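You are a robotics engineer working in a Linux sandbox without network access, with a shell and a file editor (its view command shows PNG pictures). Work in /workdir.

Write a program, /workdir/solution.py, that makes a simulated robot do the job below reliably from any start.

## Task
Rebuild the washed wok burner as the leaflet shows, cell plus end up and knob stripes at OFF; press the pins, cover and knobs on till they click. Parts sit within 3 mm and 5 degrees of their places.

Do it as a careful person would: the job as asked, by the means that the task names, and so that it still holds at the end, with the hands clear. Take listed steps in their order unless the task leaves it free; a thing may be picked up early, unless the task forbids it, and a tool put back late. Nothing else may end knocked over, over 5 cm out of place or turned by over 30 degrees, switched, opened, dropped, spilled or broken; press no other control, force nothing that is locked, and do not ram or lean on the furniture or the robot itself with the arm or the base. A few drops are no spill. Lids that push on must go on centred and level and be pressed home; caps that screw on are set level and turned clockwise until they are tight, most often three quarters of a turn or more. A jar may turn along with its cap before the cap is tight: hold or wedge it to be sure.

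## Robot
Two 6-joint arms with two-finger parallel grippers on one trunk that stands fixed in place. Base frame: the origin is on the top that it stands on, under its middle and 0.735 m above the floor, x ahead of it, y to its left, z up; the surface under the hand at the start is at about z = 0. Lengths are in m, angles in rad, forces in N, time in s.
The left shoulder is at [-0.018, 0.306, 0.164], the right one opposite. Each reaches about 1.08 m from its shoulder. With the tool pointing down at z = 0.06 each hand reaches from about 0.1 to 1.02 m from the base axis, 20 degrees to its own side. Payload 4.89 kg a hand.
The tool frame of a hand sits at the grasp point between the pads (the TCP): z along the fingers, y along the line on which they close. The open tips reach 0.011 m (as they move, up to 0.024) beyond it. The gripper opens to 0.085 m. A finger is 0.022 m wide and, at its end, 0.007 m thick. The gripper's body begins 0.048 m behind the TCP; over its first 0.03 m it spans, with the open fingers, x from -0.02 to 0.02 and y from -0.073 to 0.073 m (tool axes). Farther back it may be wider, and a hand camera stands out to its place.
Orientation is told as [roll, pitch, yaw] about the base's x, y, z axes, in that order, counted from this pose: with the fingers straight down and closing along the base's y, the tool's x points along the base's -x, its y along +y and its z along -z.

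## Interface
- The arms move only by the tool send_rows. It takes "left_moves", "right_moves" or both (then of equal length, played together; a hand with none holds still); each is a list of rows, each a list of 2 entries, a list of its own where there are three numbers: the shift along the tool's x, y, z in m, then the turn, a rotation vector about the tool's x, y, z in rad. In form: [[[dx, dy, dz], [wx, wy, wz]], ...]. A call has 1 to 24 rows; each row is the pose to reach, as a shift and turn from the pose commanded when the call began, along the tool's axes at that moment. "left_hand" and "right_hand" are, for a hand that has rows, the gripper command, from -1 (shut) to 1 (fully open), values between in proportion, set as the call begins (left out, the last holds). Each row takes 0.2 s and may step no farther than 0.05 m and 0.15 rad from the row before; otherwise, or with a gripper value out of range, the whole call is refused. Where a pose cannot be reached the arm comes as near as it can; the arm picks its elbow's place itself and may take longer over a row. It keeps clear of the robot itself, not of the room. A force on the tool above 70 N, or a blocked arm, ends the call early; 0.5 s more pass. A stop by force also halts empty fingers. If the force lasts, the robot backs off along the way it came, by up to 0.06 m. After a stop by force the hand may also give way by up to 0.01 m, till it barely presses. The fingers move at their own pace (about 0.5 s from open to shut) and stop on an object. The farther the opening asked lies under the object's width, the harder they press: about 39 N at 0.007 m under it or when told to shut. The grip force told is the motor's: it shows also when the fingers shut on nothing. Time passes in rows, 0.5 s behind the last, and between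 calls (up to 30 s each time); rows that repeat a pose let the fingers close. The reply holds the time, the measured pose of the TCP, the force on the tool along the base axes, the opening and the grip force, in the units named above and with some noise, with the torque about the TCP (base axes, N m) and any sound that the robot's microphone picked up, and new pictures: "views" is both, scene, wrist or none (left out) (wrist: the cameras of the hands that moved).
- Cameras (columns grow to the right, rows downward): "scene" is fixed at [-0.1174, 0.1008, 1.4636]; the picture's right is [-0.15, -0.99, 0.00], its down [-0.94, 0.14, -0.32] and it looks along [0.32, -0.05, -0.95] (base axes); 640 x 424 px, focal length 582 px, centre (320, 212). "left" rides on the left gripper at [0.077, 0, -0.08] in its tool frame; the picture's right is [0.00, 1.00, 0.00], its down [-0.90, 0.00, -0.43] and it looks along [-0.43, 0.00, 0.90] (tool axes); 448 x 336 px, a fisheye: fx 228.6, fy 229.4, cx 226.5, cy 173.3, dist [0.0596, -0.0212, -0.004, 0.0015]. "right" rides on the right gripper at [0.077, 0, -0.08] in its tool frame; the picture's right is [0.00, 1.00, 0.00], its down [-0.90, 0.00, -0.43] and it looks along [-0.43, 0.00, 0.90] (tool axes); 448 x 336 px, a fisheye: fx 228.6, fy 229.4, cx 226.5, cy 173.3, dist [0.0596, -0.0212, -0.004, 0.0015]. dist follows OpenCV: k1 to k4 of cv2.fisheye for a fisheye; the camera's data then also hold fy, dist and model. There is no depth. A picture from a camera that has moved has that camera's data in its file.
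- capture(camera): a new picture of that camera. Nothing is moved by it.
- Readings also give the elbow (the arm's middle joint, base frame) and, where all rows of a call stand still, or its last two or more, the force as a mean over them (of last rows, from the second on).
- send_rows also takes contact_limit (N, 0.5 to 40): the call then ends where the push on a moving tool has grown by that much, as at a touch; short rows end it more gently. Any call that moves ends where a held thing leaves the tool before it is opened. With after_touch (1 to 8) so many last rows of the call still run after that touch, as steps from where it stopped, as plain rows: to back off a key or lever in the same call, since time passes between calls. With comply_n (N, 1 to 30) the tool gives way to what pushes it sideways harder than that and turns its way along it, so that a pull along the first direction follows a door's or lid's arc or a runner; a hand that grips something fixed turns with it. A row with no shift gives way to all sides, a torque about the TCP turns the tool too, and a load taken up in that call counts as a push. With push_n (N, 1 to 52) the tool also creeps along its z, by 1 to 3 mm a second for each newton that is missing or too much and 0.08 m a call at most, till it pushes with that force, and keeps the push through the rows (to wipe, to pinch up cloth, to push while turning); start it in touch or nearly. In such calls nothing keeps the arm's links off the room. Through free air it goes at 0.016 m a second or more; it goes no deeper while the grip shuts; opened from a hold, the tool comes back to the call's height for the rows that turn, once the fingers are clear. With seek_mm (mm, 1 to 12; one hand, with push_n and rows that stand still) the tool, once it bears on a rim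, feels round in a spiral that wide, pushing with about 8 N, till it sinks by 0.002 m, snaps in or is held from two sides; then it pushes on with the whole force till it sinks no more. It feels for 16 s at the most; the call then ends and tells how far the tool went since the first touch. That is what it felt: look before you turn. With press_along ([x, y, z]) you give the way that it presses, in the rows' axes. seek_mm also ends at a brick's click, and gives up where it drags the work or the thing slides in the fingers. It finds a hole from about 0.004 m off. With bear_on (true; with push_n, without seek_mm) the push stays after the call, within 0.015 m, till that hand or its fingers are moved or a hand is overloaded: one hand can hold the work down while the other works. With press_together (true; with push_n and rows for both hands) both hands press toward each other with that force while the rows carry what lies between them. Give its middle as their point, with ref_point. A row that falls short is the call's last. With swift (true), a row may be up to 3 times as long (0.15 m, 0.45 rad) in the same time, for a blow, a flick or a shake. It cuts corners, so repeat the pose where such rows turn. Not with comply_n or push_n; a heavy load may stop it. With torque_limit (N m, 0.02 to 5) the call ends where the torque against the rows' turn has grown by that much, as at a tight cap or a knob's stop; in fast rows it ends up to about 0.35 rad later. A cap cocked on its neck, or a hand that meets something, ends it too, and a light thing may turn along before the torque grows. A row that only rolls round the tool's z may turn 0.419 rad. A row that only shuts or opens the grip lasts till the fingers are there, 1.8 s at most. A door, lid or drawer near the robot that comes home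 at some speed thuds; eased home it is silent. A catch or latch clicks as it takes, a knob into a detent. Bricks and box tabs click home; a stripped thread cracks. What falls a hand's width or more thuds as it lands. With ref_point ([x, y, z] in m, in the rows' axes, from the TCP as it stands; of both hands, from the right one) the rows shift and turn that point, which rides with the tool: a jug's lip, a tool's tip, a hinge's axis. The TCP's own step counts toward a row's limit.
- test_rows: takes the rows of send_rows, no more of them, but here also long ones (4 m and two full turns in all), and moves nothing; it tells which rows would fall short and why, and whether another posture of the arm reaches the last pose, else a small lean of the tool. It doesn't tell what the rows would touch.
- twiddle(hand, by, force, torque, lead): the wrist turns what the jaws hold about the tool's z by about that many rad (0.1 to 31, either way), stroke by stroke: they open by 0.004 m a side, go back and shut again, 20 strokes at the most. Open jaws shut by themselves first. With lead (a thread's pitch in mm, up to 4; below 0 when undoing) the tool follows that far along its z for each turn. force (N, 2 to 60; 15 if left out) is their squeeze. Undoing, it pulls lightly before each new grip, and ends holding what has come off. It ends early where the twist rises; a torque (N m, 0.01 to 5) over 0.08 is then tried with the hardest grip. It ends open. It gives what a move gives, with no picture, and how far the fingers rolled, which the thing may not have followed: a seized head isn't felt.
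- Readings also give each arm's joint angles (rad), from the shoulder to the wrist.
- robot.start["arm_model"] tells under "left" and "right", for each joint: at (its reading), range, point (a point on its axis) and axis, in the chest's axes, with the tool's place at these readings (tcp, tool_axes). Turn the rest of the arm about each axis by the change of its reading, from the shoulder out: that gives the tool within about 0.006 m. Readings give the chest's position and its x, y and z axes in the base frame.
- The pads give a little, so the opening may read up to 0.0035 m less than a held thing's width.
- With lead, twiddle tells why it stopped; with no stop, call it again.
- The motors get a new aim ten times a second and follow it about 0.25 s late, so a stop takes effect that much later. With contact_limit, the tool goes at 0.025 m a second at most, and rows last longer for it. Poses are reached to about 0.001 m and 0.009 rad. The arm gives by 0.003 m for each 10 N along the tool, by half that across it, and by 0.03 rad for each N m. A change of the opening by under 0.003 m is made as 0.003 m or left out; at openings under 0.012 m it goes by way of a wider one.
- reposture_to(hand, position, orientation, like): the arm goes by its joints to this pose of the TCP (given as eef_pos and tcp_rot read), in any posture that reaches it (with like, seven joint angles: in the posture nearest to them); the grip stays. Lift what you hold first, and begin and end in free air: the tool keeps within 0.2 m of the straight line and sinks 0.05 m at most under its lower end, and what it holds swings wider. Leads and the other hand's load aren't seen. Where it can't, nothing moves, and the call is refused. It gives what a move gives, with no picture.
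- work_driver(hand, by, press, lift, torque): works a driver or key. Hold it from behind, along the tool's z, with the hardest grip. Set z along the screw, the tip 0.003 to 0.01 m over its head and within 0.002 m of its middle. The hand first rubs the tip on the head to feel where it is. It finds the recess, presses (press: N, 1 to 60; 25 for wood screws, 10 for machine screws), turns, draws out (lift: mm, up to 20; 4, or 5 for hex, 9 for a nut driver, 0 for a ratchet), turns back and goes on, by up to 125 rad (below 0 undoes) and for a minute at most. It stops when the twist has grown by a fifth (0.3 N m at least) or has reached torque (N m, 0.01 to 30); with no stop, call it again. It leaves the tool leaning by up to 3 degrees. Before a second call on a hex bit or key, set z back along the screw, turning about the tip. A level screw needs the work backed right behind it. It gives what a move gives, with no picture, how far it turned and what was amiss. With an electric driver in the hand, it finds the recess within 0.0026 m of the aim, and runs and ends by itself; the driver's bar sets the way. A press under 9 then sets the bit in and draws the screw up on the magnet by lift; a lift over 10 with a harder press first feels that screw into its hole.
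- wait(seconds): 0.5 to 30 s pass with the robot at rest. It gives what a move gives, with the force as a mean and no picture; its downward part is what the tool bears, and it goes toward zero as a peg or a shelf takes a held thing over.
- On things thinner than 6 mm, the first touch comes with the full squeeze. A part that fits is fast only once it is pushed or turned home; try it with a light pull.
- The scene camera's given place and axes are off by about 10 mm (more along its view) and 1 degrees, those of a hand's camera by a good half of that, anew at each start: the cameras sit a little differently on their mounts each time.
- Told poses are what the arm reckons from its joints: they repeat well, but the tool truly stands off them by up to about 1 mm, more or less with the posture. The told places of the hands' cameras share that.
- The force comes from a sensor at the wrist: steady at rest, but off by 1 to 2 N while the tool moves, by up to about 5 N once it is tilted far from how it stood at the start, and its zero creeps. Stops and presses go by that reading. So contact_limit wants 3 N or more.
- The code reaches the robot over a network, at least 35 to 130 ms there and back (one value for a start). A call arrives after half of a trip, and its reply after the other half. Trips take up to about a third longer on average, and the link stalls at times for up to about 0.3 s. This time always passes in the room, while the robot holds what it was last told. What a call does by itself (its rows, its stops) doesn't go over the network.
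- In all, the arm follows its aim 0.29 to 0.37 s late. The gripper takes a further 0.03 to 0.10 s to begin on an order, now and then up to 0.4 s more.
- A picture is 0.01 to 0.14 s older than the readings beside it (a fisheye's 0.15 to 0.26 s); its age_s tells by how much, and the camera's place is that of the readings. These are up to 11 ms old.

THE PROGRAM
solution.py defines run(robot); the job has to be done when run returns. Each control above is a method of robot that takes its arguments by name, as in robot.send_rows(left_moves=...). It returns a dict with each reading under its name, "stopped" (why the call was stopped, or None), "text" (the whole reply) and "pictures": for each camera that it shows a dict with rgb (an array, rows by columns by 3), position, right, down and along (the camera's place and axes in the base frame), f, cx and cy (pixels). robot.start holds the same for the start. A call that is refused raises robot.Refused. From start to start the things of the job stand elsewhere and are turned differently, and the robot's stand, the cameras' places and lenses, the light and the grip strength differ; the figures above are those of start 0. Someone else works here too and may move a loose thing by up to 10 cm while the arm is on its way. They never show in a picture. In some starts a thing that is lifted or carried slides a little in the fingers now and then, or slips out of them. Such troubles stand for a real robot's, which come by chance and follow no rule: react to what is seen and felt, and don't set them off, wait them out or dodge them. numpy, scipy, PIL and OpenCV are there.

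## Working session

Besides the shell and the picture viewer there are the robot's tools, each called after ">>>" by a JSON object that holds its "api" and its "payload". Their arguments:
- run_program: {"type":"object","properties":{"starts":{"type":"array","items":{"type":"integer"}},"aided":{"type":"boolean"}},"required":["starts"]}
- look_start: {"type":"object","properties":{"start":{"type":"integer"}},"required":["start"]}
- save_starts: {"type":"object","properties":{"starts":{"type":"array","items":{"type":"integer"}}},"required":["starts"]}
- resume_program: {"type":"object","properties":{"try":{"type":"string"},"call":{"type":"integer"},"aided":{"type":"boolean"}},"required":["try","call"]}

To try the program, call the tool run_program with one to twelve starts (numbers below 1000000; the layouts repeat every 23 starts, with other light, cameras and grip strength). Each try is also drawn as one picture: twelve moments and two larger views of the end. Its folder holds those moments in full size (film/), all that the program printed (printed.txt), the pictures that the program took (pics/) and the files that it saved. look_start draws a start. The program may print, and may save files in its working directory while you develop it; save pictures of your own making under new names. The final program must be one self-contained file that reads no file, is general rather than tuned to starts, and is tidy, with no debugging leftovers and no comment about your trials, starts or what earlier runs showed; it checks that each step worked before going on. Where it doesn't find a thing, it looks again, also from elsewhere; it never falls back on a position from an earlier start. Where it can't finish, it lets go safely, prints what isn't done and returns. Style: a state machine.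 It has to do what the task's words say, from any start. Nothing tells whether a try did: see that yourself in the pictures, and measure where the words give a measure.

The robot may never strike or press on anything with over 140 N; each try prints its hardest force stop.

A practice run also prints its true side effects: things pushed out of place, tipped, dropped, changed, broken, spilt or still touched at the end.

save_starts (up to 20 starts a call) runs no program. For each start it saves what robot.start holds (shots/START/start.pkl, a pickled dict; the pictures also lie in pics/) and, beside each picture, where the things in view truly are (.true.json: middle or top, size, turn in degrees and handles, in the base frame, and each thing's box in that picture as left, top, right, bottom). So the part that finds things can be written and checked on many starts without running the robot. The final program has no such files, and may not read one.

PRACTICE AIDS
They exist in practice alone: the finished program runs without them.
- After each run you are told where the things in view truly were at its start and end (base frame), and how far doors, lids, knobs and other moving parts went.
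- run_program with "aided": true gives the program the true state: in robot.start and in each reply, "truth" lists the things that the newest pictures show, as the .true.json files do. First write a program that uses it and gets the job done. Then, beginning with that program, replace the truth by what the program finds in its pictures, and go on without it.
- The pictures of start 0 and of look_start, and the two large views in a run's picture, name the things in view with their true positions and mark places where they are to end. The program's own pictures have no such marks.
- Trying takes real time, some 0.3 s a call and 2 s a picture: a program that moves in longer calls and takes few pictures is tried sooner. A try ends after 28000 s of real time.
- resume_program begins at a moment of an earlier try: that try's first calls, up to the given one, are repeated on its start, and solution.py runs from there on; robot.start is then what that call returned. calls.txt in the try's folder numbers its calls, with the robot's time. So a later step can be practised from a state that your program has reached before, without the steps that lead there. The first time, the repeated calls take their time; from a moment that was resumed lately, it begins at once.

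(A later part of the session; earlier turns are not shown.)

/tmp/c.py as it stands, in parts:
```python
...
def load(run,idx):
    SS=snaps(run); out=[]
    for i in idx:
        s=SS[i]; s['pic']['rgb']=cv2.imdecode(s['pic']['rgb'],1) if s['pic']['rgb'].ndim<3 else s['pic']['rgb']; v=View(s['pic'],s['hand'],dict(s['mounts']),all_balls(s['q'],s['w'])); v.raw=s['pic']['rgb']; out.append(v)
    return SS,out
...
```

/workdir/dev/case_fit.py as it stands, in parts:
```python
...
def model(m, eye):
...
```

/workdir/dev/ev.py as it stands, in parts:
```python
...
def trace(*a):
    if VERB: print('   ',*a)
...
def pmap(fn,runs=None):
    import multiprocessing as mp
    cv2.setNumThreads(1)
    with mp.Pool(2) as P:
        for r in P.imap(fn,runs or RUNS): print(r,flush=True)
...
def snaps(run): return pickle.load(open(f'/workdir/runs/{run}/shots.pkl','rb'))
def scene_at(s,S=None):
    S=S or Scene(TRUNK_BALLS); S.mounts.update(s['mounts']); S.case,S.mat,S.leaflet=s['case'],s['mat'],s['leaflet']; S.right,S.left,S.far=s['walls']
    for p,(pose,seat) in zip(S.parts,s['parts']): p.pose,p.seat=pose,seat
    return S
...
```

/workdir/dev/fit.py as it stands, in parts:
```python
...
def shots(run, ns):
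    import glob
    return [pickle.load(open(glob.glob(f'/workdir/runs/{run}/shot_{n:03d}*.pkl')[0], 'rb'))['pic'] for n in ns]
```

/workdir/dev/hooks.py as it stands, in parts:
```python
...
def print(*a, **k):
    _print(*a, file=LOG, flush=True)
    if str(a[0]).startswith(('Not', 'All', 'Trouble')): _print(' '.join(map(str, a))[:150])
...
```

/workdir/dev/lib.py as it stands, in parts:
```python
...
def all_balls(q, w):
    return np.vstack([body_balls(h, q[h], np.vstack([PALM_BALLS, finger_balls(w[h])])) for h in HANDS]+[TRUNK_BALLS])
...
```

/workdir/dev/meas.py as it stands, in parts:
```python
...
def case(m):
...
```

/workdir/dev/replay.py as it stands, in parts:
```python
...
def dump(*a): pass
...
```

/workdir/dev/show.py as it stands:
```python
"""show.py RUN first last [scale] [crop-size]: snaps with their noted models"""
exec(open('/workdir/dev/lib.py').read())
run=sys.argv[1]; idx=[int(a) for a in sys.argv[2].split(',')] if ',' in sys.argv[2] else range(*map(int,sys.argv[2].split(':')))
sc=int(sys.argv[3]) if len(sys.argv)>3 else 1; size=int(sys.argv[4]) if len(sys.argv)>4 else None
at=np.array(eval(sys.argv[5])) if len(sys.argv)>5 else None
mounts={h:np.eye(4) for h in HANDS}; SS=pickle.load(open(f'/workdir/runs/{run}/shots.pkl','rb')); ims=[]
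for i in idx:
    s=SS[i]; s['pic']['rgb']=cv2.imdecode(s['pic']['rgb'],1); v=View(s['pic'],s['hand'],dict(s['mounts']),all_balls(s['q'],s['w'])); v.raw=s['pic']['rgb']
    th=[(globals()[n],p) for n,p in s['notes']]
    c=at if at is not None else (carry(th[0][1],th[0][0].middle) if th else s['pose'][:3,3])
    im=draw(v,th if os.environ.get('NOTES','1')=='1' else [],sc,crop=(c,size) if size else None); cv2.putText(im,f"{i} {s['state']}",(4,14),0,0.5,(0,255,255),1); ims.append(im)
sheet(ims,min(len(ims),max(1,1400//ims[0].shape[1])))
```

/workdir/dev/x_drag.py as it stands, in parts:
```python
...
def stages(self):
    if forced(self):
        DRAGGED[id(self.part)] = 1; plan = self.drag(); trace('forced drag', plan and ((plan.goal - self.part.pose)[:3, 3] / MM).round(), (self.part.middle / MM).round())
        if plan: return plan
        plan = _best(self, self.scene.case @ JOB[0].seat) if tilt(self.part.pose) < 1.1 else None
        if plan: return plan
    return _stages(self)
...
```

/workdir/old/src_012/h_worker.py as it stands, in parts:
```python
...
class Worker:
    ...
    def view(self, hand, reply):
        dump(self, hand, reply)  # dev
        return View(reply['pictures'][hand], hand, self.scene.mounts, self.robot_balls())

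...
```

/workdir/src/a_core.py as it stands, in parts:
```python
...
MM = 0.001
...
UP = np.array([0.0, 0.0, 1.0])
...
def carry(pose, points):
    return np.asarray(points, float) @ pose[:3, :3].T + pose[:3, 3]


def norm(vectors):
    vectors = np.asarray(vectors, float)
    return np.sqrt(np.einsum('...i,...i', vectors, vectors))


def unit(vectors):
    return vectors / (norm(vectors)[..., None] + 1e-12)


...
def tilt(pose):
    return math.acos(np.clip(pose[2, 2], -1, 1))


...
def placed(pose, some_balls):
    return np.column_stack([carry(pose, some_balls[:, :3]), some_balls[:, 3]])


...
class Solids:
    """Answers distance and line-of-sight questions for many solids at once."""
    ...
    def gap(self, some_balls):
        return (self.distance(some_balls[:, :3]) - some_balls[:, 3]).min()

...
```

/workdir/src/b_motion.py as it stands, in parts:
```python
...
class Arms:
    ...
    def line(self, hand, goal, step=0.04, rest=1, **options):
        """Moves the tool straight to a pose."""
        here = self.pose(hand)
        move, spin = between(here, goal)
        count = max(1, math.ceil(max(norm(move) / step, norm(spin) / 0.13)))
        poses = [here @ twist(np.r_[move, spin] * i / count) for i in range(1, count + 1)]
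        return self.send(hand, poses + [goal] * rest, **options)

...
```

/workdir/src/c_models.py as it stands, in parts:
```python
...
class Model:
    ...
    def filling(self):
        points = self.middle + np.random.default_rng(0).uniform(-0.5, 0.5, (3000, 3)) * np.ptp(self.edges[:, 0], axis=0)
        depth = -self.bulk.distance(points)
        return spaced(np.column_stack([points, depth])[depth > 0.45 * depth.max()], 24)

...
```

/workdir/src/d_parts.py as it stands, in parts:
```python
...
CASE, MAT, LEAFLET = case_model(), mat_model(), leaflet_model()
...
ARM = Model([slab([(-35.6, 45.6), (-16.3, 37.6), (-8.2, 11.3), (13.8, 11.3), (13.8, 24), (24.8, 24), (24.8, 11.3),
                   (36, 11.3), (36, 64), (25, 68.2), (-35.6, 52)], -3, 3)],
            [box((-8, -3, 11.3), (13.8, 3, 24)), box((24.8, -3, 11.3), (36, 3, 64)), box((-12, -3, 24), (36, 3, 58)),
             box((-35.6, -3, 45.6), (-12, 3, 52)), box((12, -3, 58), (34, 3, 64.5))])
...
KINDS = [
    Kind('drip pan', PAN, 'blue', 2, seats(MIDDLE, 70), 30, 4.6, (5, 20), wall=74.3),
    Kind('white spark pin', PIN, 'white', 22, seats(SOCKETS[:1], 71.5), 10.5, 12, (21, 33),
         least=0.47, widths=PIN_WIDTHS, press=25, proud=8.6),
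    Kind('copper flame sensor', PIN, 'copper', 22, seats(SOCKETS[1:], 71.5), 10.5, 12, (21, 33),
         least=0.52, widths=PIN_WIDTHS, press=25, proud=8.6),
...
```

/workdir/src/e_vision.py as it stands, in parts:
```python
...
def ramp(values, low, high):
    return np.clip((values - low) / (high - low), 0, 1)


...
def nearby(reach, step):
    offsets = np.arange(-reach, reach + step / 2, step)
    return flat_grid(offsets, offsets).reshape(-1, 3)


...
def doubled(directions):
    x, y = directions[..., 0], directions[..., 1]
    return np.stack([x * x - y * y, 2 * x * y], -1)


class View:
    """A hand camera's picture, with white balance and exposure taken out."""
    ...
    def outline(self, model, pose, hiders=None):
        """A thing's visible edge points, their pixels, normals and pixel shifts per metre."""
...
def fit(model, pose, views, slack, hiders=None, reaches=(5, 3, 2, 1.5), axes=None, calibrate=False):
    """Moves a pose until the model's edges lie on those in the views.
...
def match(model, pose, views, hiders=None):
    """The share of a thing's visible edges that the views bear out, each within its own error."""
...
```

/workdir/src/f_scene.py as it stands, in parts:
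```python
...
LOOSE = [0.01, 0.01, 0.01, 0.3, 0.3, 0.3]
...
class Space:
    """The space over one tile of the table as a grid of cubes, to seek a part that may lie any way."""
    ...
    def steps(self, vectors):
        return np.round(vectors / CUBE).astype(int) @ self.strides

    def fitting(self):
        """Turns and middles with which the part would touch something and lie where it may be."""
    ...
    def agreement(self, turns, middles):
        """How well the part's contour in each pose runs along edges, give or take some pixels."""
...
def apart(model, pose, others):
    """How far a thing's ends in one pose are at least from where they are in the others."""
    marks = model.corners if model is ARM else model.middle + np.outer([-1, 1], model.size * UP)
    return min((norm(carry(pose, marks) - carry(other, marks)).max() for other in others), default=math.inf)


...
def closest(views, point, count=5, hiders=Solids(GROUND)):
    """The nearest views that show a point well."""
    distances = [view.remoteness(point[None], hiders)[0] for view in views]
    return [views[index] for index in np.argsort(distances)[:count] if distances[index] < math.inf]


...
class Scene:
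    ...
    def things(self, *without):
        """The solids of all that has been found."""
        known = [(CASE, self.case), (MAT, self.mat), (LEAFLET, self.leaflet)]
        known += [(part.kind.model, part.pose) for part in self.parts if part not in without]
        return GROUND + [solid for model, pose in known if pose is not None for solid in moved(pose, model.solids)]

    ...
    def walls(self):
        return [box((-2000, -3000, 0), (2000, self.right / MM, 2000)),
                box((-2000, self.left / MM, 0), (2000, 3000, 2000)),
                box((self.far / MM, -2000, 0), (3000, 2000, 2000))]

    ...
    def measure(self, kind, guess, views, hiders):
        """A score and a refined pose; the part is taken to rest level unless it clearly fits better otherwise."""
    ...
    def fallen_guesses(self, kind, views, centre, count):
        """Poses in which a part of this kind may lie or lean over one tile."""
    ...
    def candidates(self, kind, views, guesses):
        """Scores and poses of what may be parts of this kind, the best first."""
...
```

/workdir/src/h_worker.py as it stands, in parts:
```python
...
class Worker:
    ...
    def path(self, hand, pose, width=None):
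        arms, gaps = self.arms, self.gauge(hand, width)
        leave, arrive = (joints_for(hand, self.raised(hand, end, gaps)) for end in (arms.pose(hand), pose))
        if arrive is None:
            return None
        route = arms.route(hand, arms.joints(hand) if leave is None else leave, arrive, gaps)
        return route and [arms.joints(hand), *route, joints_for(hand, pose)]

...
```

```bash
cd /workdir; for f in runs/019_*/trace.txt; do awk -v f=${f:14:3} '/forced drag/{printf "\n%s %s", f, $0; w=1} w&&/TAKEN/{printf " -> %s", $0; w=0}' $f; done | tr -s ' ' | sed 's/forced drag//; s/TAKEN//; s/support //' | cut -c1-110; export OMP_NUM_THREADS=1 OPENBLAS_NUM_THREADS=1; NOTES=0 python3 dev/show.py 019_start145 92:100 3 340 "[0.486,0.074,0.1]"; cp pics/a.png pics/b.png;  NOTES=0 python3 dev/show.py 019_start146 130,131,132,133,137,138,139,140 3 340 "[0.465,0.105,0.095]"; python3 -c "
import cv2,numpy as np; cv2.imwrite('/workdir/pics/a.png',np.vstack([cv2.imread('/workdir/pics/b.png'),cv2.imread('/workdir/pics/a.png')]))"
```

```text
140  [60. 0. 0.] [ 418. -488. 40.] -> arm 0.77 [ 406. -488. 34.] 0.93 
140  [60. 0. 0.] [ 512. -233. 10.] -> cell cover 0.87 [ 562. -235. 10.] 0.0 
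140  [-42. -42. 0.] [ 184. -131. 93.] -> knob 1 [ 185. -131. 93.] 0.0 
142  [ 30. -52. 0.] [ 415. -366. 33.] -> arm 0.68 [ 424. -380. 25.] 1.57 
142  [ 42. -42. 0.] [ 531. -353. 10.] -> cell cover 0.84 [ 573. -394. 11.] 3.14 
142  [-24. -6. 0.] [ 287. -266. 83.] -> knob 0.84 [ 279. -268. 83.] 0.0 
143  [ 16. -58. 0.] [ 523. -211. 5.] -> arm 0.87 [ 537. -260. 3.] 1.57 
143  [24. -6. 0.] [ 325. -186. 22.] -> cell cover 0.68 [ 337. -189. 21.] 1.57 
143  [ 58. -16. 0.] [ 238. -378. 20.] -> knob 0.87 [ 294. -393. 20.] 0.0 
144  [ 6. -24. 0.] [433. -53. 74.] -> arm 0.77 [439. -75. 74.] 1.57 
144  [25. 0. 0.] [ 372. -215. 34.] -> arm 0.67 [ 372. -215. 25.] 1.57 
144  [ 52. -30. 0.] [ 194. -273. 20.] -> knob 0.83 [ 233. -295. 20.] 0.0 
145  [-42. -42. 0.] [474. 34. 98.] -> arm 0.63 [469. 31. 97.] 1.55 
146  [13. 22. 0.] [469. 131. 97.] -> arm 0.63 [477. 147. 98.] 1.58 
146  [-18. -18. 0.] [464. 103. 95.] -> knob 0.87 [ 239. -180. 20.] 0.0 
147  [ 22. -13. 0.] [ 427. -102. 36.] -> arm 0.69 [ 430. -122. 25.] 1.57 
147  [ 42. -42. 0.] [486. -84. 28.] -> arm 0.75 [ 506. -106. 7.] 1.57 
147  None [230. 6. 87.]
148  [-16. -58. 0.] [ 644. -130. 3.] -> arm 0.76 [ 629. -187. 3.] 1.57 
148  [-25. 0. 0.] [213. 134. 81.] -> cell cover 0.9 [207. 136. 81.] 0.0 
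148  [ 16. -58. 0.] [ 220. -300. 20.] -> knob 0.66 [ 226. -335. 18.] 0.41 
150  [ 0. -25. 0.] [ 427. -121. 36.] -> arm 0.71 [ 427. -129. 24.] 1.57 
150  [ 58. -16. 0.] [ 18. -196. 10.] -> cell cover 0.8 [ 71. -212. 11.] 0.02 
150  [-25. 0. 0.] [ 255. -297. 20.] -> knob 0.83 [ 231. -297. 20.] 0.0 
151  [25. 0. 0.] [443. 40. 99.] -> arm 0.74 [609. 30. 21.] 2.88 
151  [ 58. -16. 0.] [486. 1. 28.] -> arm 0.87 [514. -49. 3.] 1.57 
151  None [723. 245. 19.]
```

View /workdir/pics/a.png

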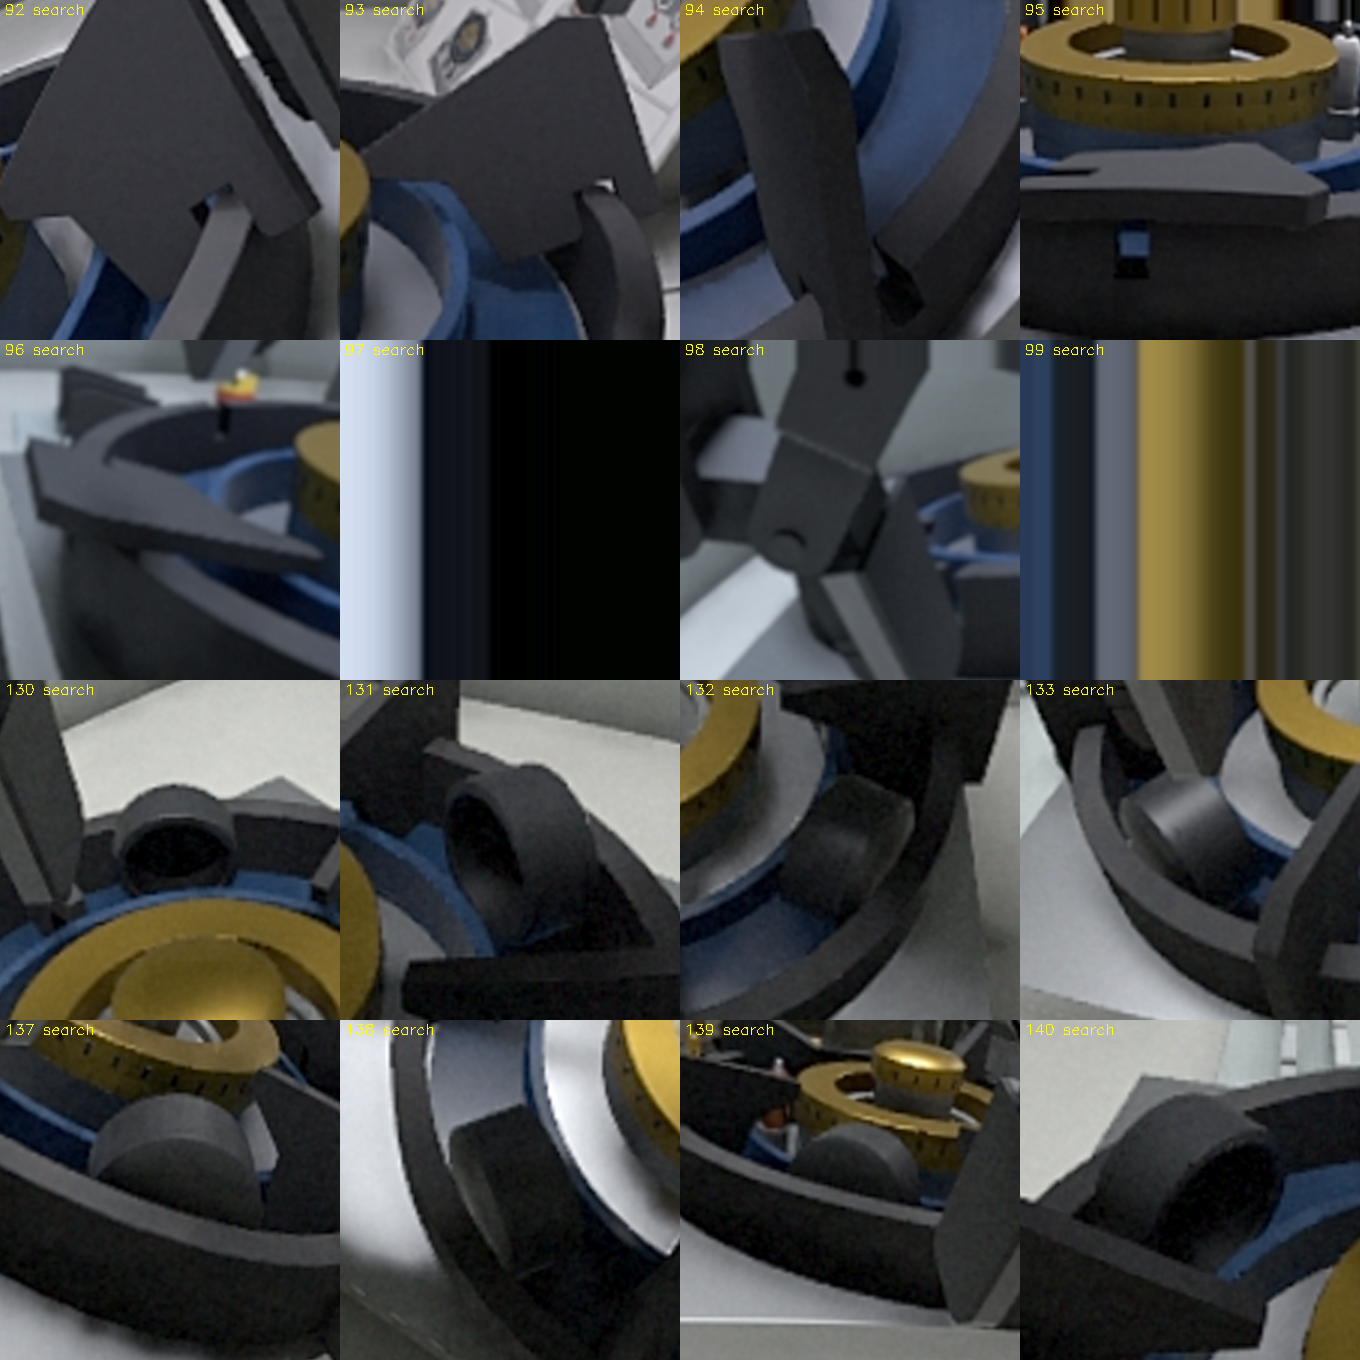

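```bash
cd /workdir; export OMP_NUM_THREADS=1 OPENBLAS_NUM_THREADS=1; cat > dev/t_miss.py <<'E'
exec(open('/workdir/dev/ev.py').read())
found_trace=lambda *a:None
def setup(run,a,b,name):
    SS=snaps(run); S=scene_at(SS[a]); V=[]
    for s in SS[a:b]:
        s['pic']['rgb']=cv2.imdecode(s['pic']['rgb'],1); v=View(s['pic'],s['hand'],S.mounts,all_balls(s['q'],s['w'])); v.raw=s['pic']['rgb']; V.append(v)
    part=next(p for p in S.parts if name==p.kind.name and p.pose is None); return S,V,part.kind
def true_pose(run,a,b,name,true):
    f=f'/workdir/runs/{run}/true_{a}.pkl'
    if not os.path.exists(f):
        S,V,k=setup(run,a,b,name); C=[]
        for d in nearby(0.012,0.012): C+=[c for c in S.candidates(k,V,S.fallen_guesses(k,V,np.array(true)+d,60)) if norm(carry(c[1],k.model.middle)-true)<0.004]
        pickle.dump(max(C,key=lambda c:c[0]) if C else None,open(f,'wb'))
    return pickle.load(open(f,'rb'))
def f(job):
    run,a,b,c,name,true=job; T=true_pose(run,a,c,name,true); S,V,k=setup(run,a,b,name); M=k.model
    if T is None: return f'{run} no truth'
    T=T[1]; H=Solids(S.things()+S.walls()); sp=Space(k,V,carry(T,M.middle),H)
    ins=carry(T,M.filling[:,:3]); cubes=sp.steps(ins-sp.points[0]); turns,mids=sp.fitting(); sc=sp.agreement(turns,mids)
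    marks=M.corners if M is ARM else M.middle+np.outer([-1,1],M.size*UP)
    d=norm(np.einsum('nij,kj->nki',turns,marks-M.middle)+mids[:,None]-carry(T,marks)).max(1); o=np.argsort(-sc); nearest=np.flatnonzero(d[o]<0.009)
    near=closest(V,carry(T,M.middle),5,H); sights=[v for v,_ in sp.sights]
    return (f'{run} {a}:{b} {name}: possible {sp.possible[cubes].mean():.2f} likely {sp.likely[cubes].mean():.2f} n {len(sc)} near {len(nearest)} best rank {nearest[:1]} score {sc[o][nearest[:1]]} top {sc.max() if len(sc) else 0:.2f} exact {sp.agreement(T[None,:3,:3],carry(T,M.middle)[None])}'
      f' match closest {match(M,fit(M,T,near,LOOSE,H),near,H):.2f} sights {match(M,T,sights,H):.2f} vacant {Solids(S.things()).gap(placed(T,M.filling))/MM:.1f} per view {[round(match(M,T,[v],H),2) for v in near]}')
JOBS=[('019_start145',92,95,100,'support arm',(.486,.074,.1)),('019_start145',92,100,100,'support arm',(.486,.074,.1)),('019_start146',137,140,145,'cell cover',(.465,.105,.095)),('019_start146',137,145,145,'cell cover',(.465,.105,.095)),
 ('018_start135',92,95,101,'support arm',(.467,-.14,.097)),('018_start135',92,101,101,'support arm',(.467,-.14,.097))]
if 't_miss' in sys.argv[0]: pmap(f,JOBS[1::2]); pmap(f,JOBS[::2])
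E
time timeout 560 python3 dev/t_miss.py
```

```text
019_start145 no truth
019_start146 137:145 cell cover: possible 1.00 likely 1.00 n 59702 near 8 best rank [30] score [0.266] top 0.29 exact [0.276] match closest 0.47 sights 0.49 vacant 0.3 per view [np.float64(0.32), np.float64(0.49), np.float64(0.45), np.float64(0.52), np.float64(0.32)]
018_start135 92:101 support arm: possible 0.79 likely 0.83 n 80000 near 0 best rank [] score [] top 0.24 exact [0.336] match closest 0.58 sights 0.64 vacant 0.6 per view [np.float64(0.22), np.float64(0.53), np.float64(0.5), np.float64(0.58), np.float64(0.69)]
019_start145 no truth
019_start146 137:140 cell cover: possible 1.00 likely 0.88 n 78637 near 8 best rank [51] score [0.252] top 0.27 exact [0.261] match closest 0.52 sights 0.49 vacant 0.3 per view [np.float64(0.45), np.float64(0.52), np.float64(0.32)]
018_start135 92:95 support arm: possible 0.96 likely 0.92 n 80000 near 2 best rank [31] score [0.228] top 0.28 exact [0.236] match closest 0.48 sights 0.49 vacant 0.6 per view [np.float64(0.22), np.float64(0.5), np.float64(0.58)]
real	1m59.609s
user	3m0.710s
sys	0m1.066s
```

```bash
cd /workdir; export OMP_NUM_THREADS=1 OPENBLAS_NUM_THREADS=1; cat > dev/episodes.py <<'E'
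"""lists search episodes of the runs with the pose that was then confirmed"""
exec(open('/workdir/dev/ev.py').read())
out=[]
for f in sorted(glob.glob('/workdir/runs/01[89]_*/shots.pkl')):
    run=f.split('/')[-2]; SS=snaps(run); i=0; L=open(f'/workdir/runs/{run}/trace.txt').read().split('\n'); name=None; names={}; conf={}; last=None
    for l in L:
        if 'Next:' in l: name=l.split('Next:')[1].strip()
        if '[snap' in l: last=int(l.split()[1]); names[last]=name
        if l.startswith('    confirm'): conf[last]=float(l.split()[-1])
    while i<len(SS):
        if SS[i]['state']!='search': i+=1; continue
        j=i
        while j<len(SS) and SS[j]['state']=='search' and names[j]==names[i]: j+=1
        if j<len(SS) and SS[j]['state']=='reach' and SS[j]['notes'] and conf.get(j,0)>0.4 and names[j]==names[i]:
            T=SS[j]['notes'][0][1]; k=next(k for k in KINDS if k.name==names[i]); m=carry(T,k.model.middle)
            if tilt(T)>0.1 or m[2]>0.07: out.append((run,i,j,names[i],T)); print(run[2:].replace('_start',':'),i,j,names[i][-5:],(m/MM).round().astype(int),round(tilt(T),1),end=' | ')
        i=j
pickle.dump(out,open('/workdir/dev/episodes.pkl','wb')); print(len(out))
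E
timeout 560 python3 dev/episodes.py | tr -s ' '
```

```text
8:114 35 63 k pin [ 450 -314 19] 0.9 | 8:114 176 180 t arm [649 -89 3] 1.6 | 8:114 182 186 t arm [645 -83 3] 1.6 | 8:114 188 192 t arm [649 -82 3] 1.6 | 8:119 64 69 urner [ 320 -408 27] 1.0 | 8:119 101 105 t arm [ 478 -131 107] 1.5 | 8:119 107 116 t arm [ 476 -122 98] 1.5 | 8:131 41 54 ensor [ 251 -315 6] 1.6 | 8:131 89 104 t arm [452 119 90] 1.2 | 8:131 111 116 t arm [449 139 95] 1.8 | 8:131 118 125 t arm [446 134 94] 1.8 | 8:131 127 145 t arm [446 133 94] 1.7 | 8:131 147 153 t arm [447 133 93] 1.6 | 8:132 135 140 t arm [714 -64 3] 1.6 | 8:133 97 102 t arm [ 413 -242 39] 0.1 | 8:133 109 114 t arm [ 425 -141 38] 0.2 | 8:133 122 126 t arm [ 477 -174 16] 1.4 | 8:133 152 157 t arm [ 386 -402 6] 1.7 | 8:133 165 170 t arm [ 396 -473 3] 1.6 | 8:134 38 45 k pin [354 77 92] 0.0 | 8:134 66 71 ring [409 138 114] 0.2 | 8:134 174 214 cell [304 92 110] 0.9 | 8:136 113 118 cell [ 357 -523 24] 1.6 | 8:137 117 136 t arm [ 374 -210 98] 0.8 | 8:137 137 145 t arm [ 372 -210 97] 0.7 | 8:138 108 115 cover [307 103 120] 0.0 | 8:139 38 43 k pin [508 -30 14] 1.6 | 8:139 72 76 ring [379 203 103] 0.5 | 9:140 158 161 knob [ 185 -131 93] 0.0 | 9:140 162 165 knob [ 185 -132 93] 0.0 | 9:141 113 118 cover [ 413 -387 18] 3.1 | 9:141 135 138 bezel [429 -17 75] 0.0 | 9:142 109 113 t arm [ 424 -380 25] 1.6 | 9:142 136 141 cover [ 506 -384 16] 0.2 | 9:142 144 149 cover [ 532 -353 10] 3.1 | 9:142 150 154 cover [ 574 -395 11] 3.1 | 9:142 197 202 knob [ 287 -266 83] 0.0 | 9:142 203 208 knob [ 279 -268 83] 0.0 | 9:143 107 112 t arm [ 537 -259 3] 1.6 | 9:143 135 140 cover [ 323 -186 22] 1.6 | 9:143 141 145 cover [ 337 -191 21] 1.6 | 9:144 68 76 t arm [433 -53 74] 1.6 | 9:144 77 82 t arm [439 -76 74] 1.6 | 9:144 125 130 t arm [ 372 -217 25] 1.6 | 9:145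 65 71 t arm [473 34 98] 1.6 | 9:145 72 78 t arm [469 31 97] 1.6 | 9:145 80 85 t arm [474 42 97] 1.6 | 9:146 68 73 t arm [469 130 97] 1.6 | 9:146 74 79 t arm [476 147 98] 1.6 | 9:146 128 136 cover [463 104 95] 1.6 | 9:147 164 169 knob [230 6 87] 0.2 | 9:148 126 130 t arm [ 629 -188 3] 1.6 | 9:148 149 154 cover [213 135 81] 0.0 | 9:148 155 160 cover [207 136 81] 0.0 | 9:149 71 96 t arm [497 82 74] 1.6 | 9:149 149 154 bezel [254 47 75] 0.0 | 9:151 68 73 t arm [443 39 99] 0.0 | 9:151 125 129 t arm [610 30 21] 2.9 | 9:151 130 135 t arm [605 10 3] 1.6 | 9:151 138 143 t arm [642 148 3] 1.6 | 60
```

```bash
cd /workdir; export OMP_NUM_THREADS=1 OPENBLAS_NUM_THREADS=1; cat > dev/t_bench.py <<'E'
exec(open('/workdir/dev/t_miss.py').read().split("def f(job)")[0])
for a in sys.argv[1:]:
    if a.endswith('.py'): exec(open(a).read())
    elif '=' in a: exec(a)
EP=pickle.load(open('/workdir/dev/episodes.pkl','rb')); EP={(r[2:].replace('_start',':'),i):(r,i,j,n,T) for r,i,j,n,T in EP}
keys=[('8:119',101),('8:119',107),('8:131',89),('8:131',118),('8:131',127),('8:137',117),('8:138',108),('9:144',68),('9:145',72),('9:146',68),('9:146',128),('9:149',71),('8:134',174),('8:134',66),('9:147',164),
      ('8:114',35),('8:139',38),('8:131',41),('8:119',64),('8:133',122),('9:143',135),('8:132',135)]
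J=[EP[k] for k in keys]
J+=[(r,a,c,n,true_pose(r,a0,c0,n,t)[1]) for r,a,c,a0,c0,n,t in (('019_start146',137,145,137,145,'cell cover',(.465,.105,.095)),('018_start135',92,101,92,101,'support arm',(.467,-.14,.097)),
   ('019_start145',92,100,174,182,'support arm',(.487,.074,.1)),('018_start130',109,114,149,156,'cell cover',(.458,-.118,.095)))]
def g(job):
    run,a,b,name,T=job; t0=time.time(); S,V,k=setup(run,a,min(b,a+7),name); M=k.model; m=carry(T,M.middle); rnd=np.random.default_rng(a)
    if 'prepare' in globals(): V=prepare(S,V)
    centre=m+np.r_[rnd.uniform(-.02,.02,2),0]; C=S.candidates(k,V,S.fallen_guesses(k,V,centre,15))
    same=lambda p:apart(M,p,[T])<0.007 or M is not ARM and norm(carry(p,M.middle)-m)<0.004 and abs(p[:3,2]@T[:3,2])>0.95
    H=Solids(S.things()); near=closest(V,m,5,H); own=S.measure(k,T,near,H)[0] if len(near)>1 else 0
    tr=max([s for s,p in C if same(p)],default=0); fa=max([s for s,p in C if not same(p)],default=0)
    side=np.cross(UP,unit((m-S.case[:3,3])*[1,1,0]))*0.065
    fb=max([s for s,p in S.candidates(k,V,S.fallen_guesses(k,V,m+side,15)) if norm(carry(p,M.middle)-m)>0.03],default=0)
    return (f'{run[2]}:{run[9:]}/{a} {name[-5:]}',own,tr,fa,fb,time.time()-t0)
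import multiprocessing as mp
cv2.setNumThreads(1)
with mp.Pool(2) as P: R=P.map(g,J,1)
for i,r in enumerate(R): print(f'{r[0]:16} {r[1]:.2f} {r[2]:.2f} {r[3]:.2f} {r[4]:.2f}'.replace('0.00',' -  ').replace('0.','.'),end='\n' if i%3==2 else '  | ')
A=np.array([r[1:] for r in R]); print('\nown mean',A[:,0].mean().round(3),'found',(A[:,1]>0).sum(),'of',len(A),'max false',np.sort(A[:,2:4].ravel())[-5:].round(2),'time',A[:,4].mean().round(1))
E
time timeout 570 python3 dev/t_bench.py
```

```text
8:119/101 t arm  .57 .57  -   .28  | 8:119/107 t arm  .59 .59  -    -    | 8:131/89 t arm   .55  -    -    -  
8:131/118 t arm  .61 .61 .42  -    | 8:131/127 t arm  .58 .58  -    -    | 8:137/117 t arm  .61 .53 .29 .25
8:138/108 cover  .64 .70  -   .26  | 9:144/68 t arm   .60 .60 .39  -    | 9:145/72 t arm   .63 .63  -    -  
9:146/68 t arm   .60 .60 .29 .30  | 9:146/128 cover  .24 .19 .34 .23  | 9:149/71 t arm   .62  -    -    -  
8:134/174 cell   .54 .54  -    -    | 8:134/66  ring   .73 .72 .26  -    | 9:147/164 knob   .73 .73 .34  -  
8:114/35 k pin   .56 .58 .25  -    | 8:139/38 k pin   .62 .61  -    -    | 8:131/41 ensor   .68 .66 .47  -  
8:119/64 urner   .70 .72 .51  -    | 8:133/122 t arm  .71  -    -    -    | 9:143/135 cover  .71 .72  -   .22
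8:132/135 t arm  .83 .83  -    -    | 9:146/137 cover  .41 .33 .33  -    | 8:135/92 t arm   .56  -    -    -  
9:145/92 t arm   .37  -   .17  -    | 8:130/109 cover  .50 .51 .35 .27  | 
own mean 0.596 found 21 of 26 max false [0.35 0.39 0.42 0.47 0.51] time 5.9
real	3m4.893s
user	4m8.688s
sys	0m1.827s
```

```bash
cd /workdir; export OMP_NUM_THREADS=1 OPENBLAS_NUM_THREADS=1; cat > /tmp/v1.py <<'E'
_like=Space.likeness
def likeness(self, view):
    if self.kind.colour != 'dark': return _like(self, view)
    high, low = view.image.max(-1), view.image.min(-1)
    return cv2.dilate(ramp(-high, -0.8, -0.5) * ramp(-(high - low) / (high + 0.1), -0.45, -0.25), np.ones((3, 3)))
Space.likeness=likeness
E
cat > /tmp/v2.py <<'E'
def discount(self, things, hiders):
    known = np.zeros_like(self.grain)
    for model, pose in things:
        points, pixels, normals, _, _ = self.outline(model, pose, hiders)
        halves = normals[:, ::-1] * [1, -1] * (4.5 * MM * self.focal[0] / norm(points - self.eye))[:, None]
        for a, b, direction in zip(pixels - halves, pixels + halves, doubled(normals)):
            cv2.line(known, np.round(a).astype(int), np.round(b).astype(int), direction.tolist(), 4)
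    self.grain = self.grain * (1 - ramp((unit(self.grain + 1e-9) * known).sum(-1), 0.5, 0.85))[..., None].astype(np.float32)
def prepare(S,V):
    known = [(m,p) for m,p in [(CASE, S.case), (MAT, S.mat)]+[(p.kind.model,p.pose) for p in S.parts] if p is not None]
    H=Solids(S.things())
    for v in V: discount(v,known,H)
    return V
E
time timeout 280 python3 dev/t_bench.py /tmp/v1.py;  time timeout 290 python3 dev/t_bench.py /tmp/v1.py /tmp/v2.py
```

```text
8:119/101 t arm  .57 .57  -   .28  | 8:119/107 t arm  .59 .58  -   .28  | 8:131/89 t arm   .55  -    -   .31
8:131/118 t arm  .61 .61 .27  -    | 8:131/127 t arm  .58  -   .32 .32  | 8:137/117 t arm  .61 .50  -   .33
8:138/108 cover  .64 .70  -   .28  | 9:144/68 t arm   .60 .60 .39 .19  | 9:145/72 t arm   .63 .63 .28 .39
9:146/68 t arm   .60  -    -   .37  | 9:146/128 cover  .24 .19 .34 .32  | 9:149/71 t arm   .62 .63  -   .20
8:134/174 cell   .54 .54  -    -    | 8:134/66  ring   .73 .72 .26  -    | 9:147/164 knob   .73 .73 .34  -  
8:114/35 k pin   .56 .58 .25  -    | 8:139/38 k pin   .62 .61  -    -    | 8:131/41 ensor   .68 .66 .47  -  
8:119/64 urner   .70 .72 .51  -    | 8:133/122 t arm  .71  -    -    -    | 9:143/135 cover  .71 .74  -   .33
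8:132/135 t arm  .83 .83  -   .18  | 9:146/137 cover  .41 .33 .33 .18  | 8:135/92 t arm   .56  -   .24 .17
9:145/92 t arm   .37  -   .46  -    | 8:130/109 cover  .50 .51 .35 .27  | 
own mean 0.596 found 20 of 26 max false [0.39 0.39 0.46 0.47 0.51] time 5.9
8:119/101 t arm  .52 .52 .32  -    | 8:119/107 t arm  .51 .51  -    -    | 8:131/89 t arm   .52 .52  -    -  
8:131/118 t arm  .53 .53 .25  -    | 8:131/127 t arm  .46 .43 .33  -    | 8:137/117 t arm  .55 .54  -    -  
8:138/108 cover  .61 .64  -    -    | 9:144/68 t arm   .58 .59 .38  -    | 9:145/72 t arm   .58 .59  -    -  
9:146/68 t arm   .55 .55  -    -    | 9:146/128 cover  .15 .09 .26 .30  | 9:149/71 t arm   .57 .57  -    -  
8:134/174 cell   .51 .51  -    -    | 8:134/66  ring   .65 .64  -    -    | 9:147/164 knob   .68 .68  -    -  
8:114/35 k pin   .53 .56 .42  -    | 8:139/38 k pin   .58 .59 .43  -    | 8:131/41 ensor   .67 .64  -    -  
8:119/64 urner   .66 .68 .47  -    | 8:133/122 t arm  .16  -    -    -    | 9:143/135 cover  .68 .68  -   .16
8:132/135 t arm  .83 .83  -   .18  | 9:146/137 cover  .35 .36  -   .18  | 8:135/92 t arm   .51 .51 .34 .21
9:145/92 t arm   .19  -   .42  -    | 8:130/109 cover  .43 .43  -    -    | 
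own mean 0.522 found 24 of 26 max false [0.38 0.42 0.42 0.43 0.47] time 5.9
real	1m19.816s
user	2m22.175s
sys	0m1.426s

real	1m20.449s
user	2m24.917s
sys	0m1.320s
```

```bash
cd /workdir; ls; ls src dev old; wc -l src/*; cat /tmp/v1.py; echo ------; cat /tmp/v2.py; echo -----; cat dev/t_bench.py
```

```text
dev
old
pics
runs
shots
solution.py
src
start0
dev:
aid_pin.py
base.py
build.py
c1.pkl
c2.pkl
case_fit.py
col_fit.py
ed.py
episodes.pkl
episodes.py
ev.py
fit.py
geo.py
hooks.py
kin.py
lib.py
log.sh
m1.py
m2.py
m3.py
m4.py
m5.py
m6.py
meas.py
meas2.py
meas3.py
meas4.py
mont.py
mont2.py
replay.py
show.py
t.py
t_a.py
t_bench.py
t_case.py
t_conf.py
t_core.py
t_cover.py
t_crop.py
t_find.py
t_held.py
t_hull.py
t_hull2.py
t_leaf.py
t_look.py
t_lying.py
t_mat.py
t_miss.py
t_moves.py
t_plan.py
t_slide.py
t_top.py
t_white.py
t_x.py
tr.sh
ts.sh
x_carry.py
x_drag.py
x_drop.py
x_oracle.py
x_pick.py

old:
src_012
src_014
src_017
src_018
src_019
src_space1

src:
a_core.py
b_motion.py
c_models.py
d_parts.py
e_vision.py
f_scene.py
g_plan.py
h_worker.py
i_job.py
   264 src/a_core.py
   149 src/b_motion.py
   101 src/c_models.py
   136 src/d_parts.py
   210 src/e_vision.py
   616 src/f_scene.py
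   285 src/g_plan.py
   147 src/h_worker.py
   417 src/i_job.py
  2325 total
_like=Space.likeness
def likeness(self, view):
    if self.kind.colour != 'dark': return _like(self, view)
    high, low = view.image.max(-1), view.image.min(-1)
    return cv2.dilate(ramp(-high, -0.8, -0.5) * ramp(-(high - low) / (high + 0.1), -0.45, -0.25), np.ones((3, 3)))
Space.likeness=likeness
------
def discount(self, things, hiders):
    known = np.zeros_like(self.grain)
    for model, pose in things:
        points, pixels, normals, _, _ = self.outline(model, pose, hiders)
        halves = normals[:, ::-1] * [1, -1] * (4.5 * MM * self.focal[0] / norm(points - self.eye))[:, None]
        for a, b, direction in zip(pixels - halves, pixels + halves, doubled(normals)):
            cv2.line(known, np.round(a).astype(int), np.round(b).astype(int), direction.tolist(), 4)
    self.grain = self.grain * (1 - ramp((unit(self.grain + 1e-9) * known).sum(-1), 0.5, 0.85))[..., None].astype(np.float32)
def prepare(S,V):
    known = [(m,p) for m,p in [(CASE, S.case), (MAT, S.mat)]+[(p.kind.model,p.pose) for p in S.parts] if p is not None]
    H=Solids(S.things())
    for v in V: discount(v,known,H)
    return V
-----
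exec(open('/workdir/dev/t_miss.py').read().split("def f(job)")[0])
for a in sys.argv[1:]:
    if a.endswith('.py'): exec(open(a).read())
    elif '=' in a: exec(a)
EP=pickle.load(open('/workdir/dev/episodes.pkl','rb')); EP={(r[2:].replace('_start',':'),i):(r,i,j,n,T) for r,i,j,n,T in EP}
keys=[('8:119',101),('8:119',107),('8:131',89),('8:131',118),('8:131',127),('8:137',117),('8:138',108),('9:144',68),('9:145',72),('9:146',68),('9:146',128),('9:149',71),('8:134',174),('8:134',66),('9:147',164),
      ('8:114',35),('8:139',38),('8:131',41),('8:119',64),('8:133',122),('9:143',135),('8:132',135)]
J=[EP[k] for k in keys]
J+=[(r,a,c,n,true_pose(r,a0,c0,n,t)[1]) for r,a,c,a0,c0,n,t in (('019_start146',137,145,137,145,'cell cover',(.465,.105,.095)),('018_start135',92,101,92,101,'support arm',(.467,-.14,.097)),
   ('019_start145',92,100,174,182,'support arm',(.487,.074,.1)),('018_start130',109,114,149,156,'cell cover',(.458,-.118,.095)))]
def g(job):
    run,a,b,name,T=job; t0=time.time(); S,V,k=setup(run,a,min(b,a+7),name); M=k.model; m=carry(T,M.middle); rnd=np.random.default_rng(a)
    if 'prepare' in globals(): V=prepare(S,V)
    centre=m+np.r_[rnd.uniform(-.02,.02,2),0]; C=S.candidates(k,V,S.fallen_guesses(k,V,centre,15))
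    same=lambda p:apart(M,p,[T])<0.007 or M is not ARM and norm(carry(p,M.middle)-m)<0.004 and abs(p[:3,2]@T[:3,2])>0.95
    H=Solids(S.things()); near=closest(V,m,5,H); own=S.measure(k,T,near,H)[0] if len(near)>1 else 0
    tr=max([s for s,p in C if same(p)],default=0); fa=max([s for s,p in C if not same(p)],default=0)
    side=np.cross(UP,unit((m-S.case[:3,3])*[1,1,0]))*0.065
    fb=max([s for s,p in S.candidates(k,V,S.fallen_guesses(k,V,m+side,15)) if norm(carry(p,M.middle)-m)>0.03],default=0)
    return (f'{run[2]}:{run[9:]}/{a} {name[-5:]}',own,tr,fa,fb,time.time()-t0)
import multiprocessing as mp
cv2.setNumThreads(1)
with mp.Pool(2) as P: R=P.map(g,J,1)
for i,r in enumerate(R): print(f'{r[0]:16} {r[1]:.2f} {r[2]:.2f} {r[3]:.2f} {r[4]:.2f}'.replace('0.00',' -  ').replace('0.','.'),end='\n' if i%3==2 else '  | ')
A=np.array([r[1:] for r in R]); print('\nown mean',A[:,0].mean().round(3),'found',(A[:,1]>0).sum(),'of',len(A),'max false',np.sort(A[:,2:4].ravel())[-5:].round(2),'time',A[:,4].mean().round(1))
```

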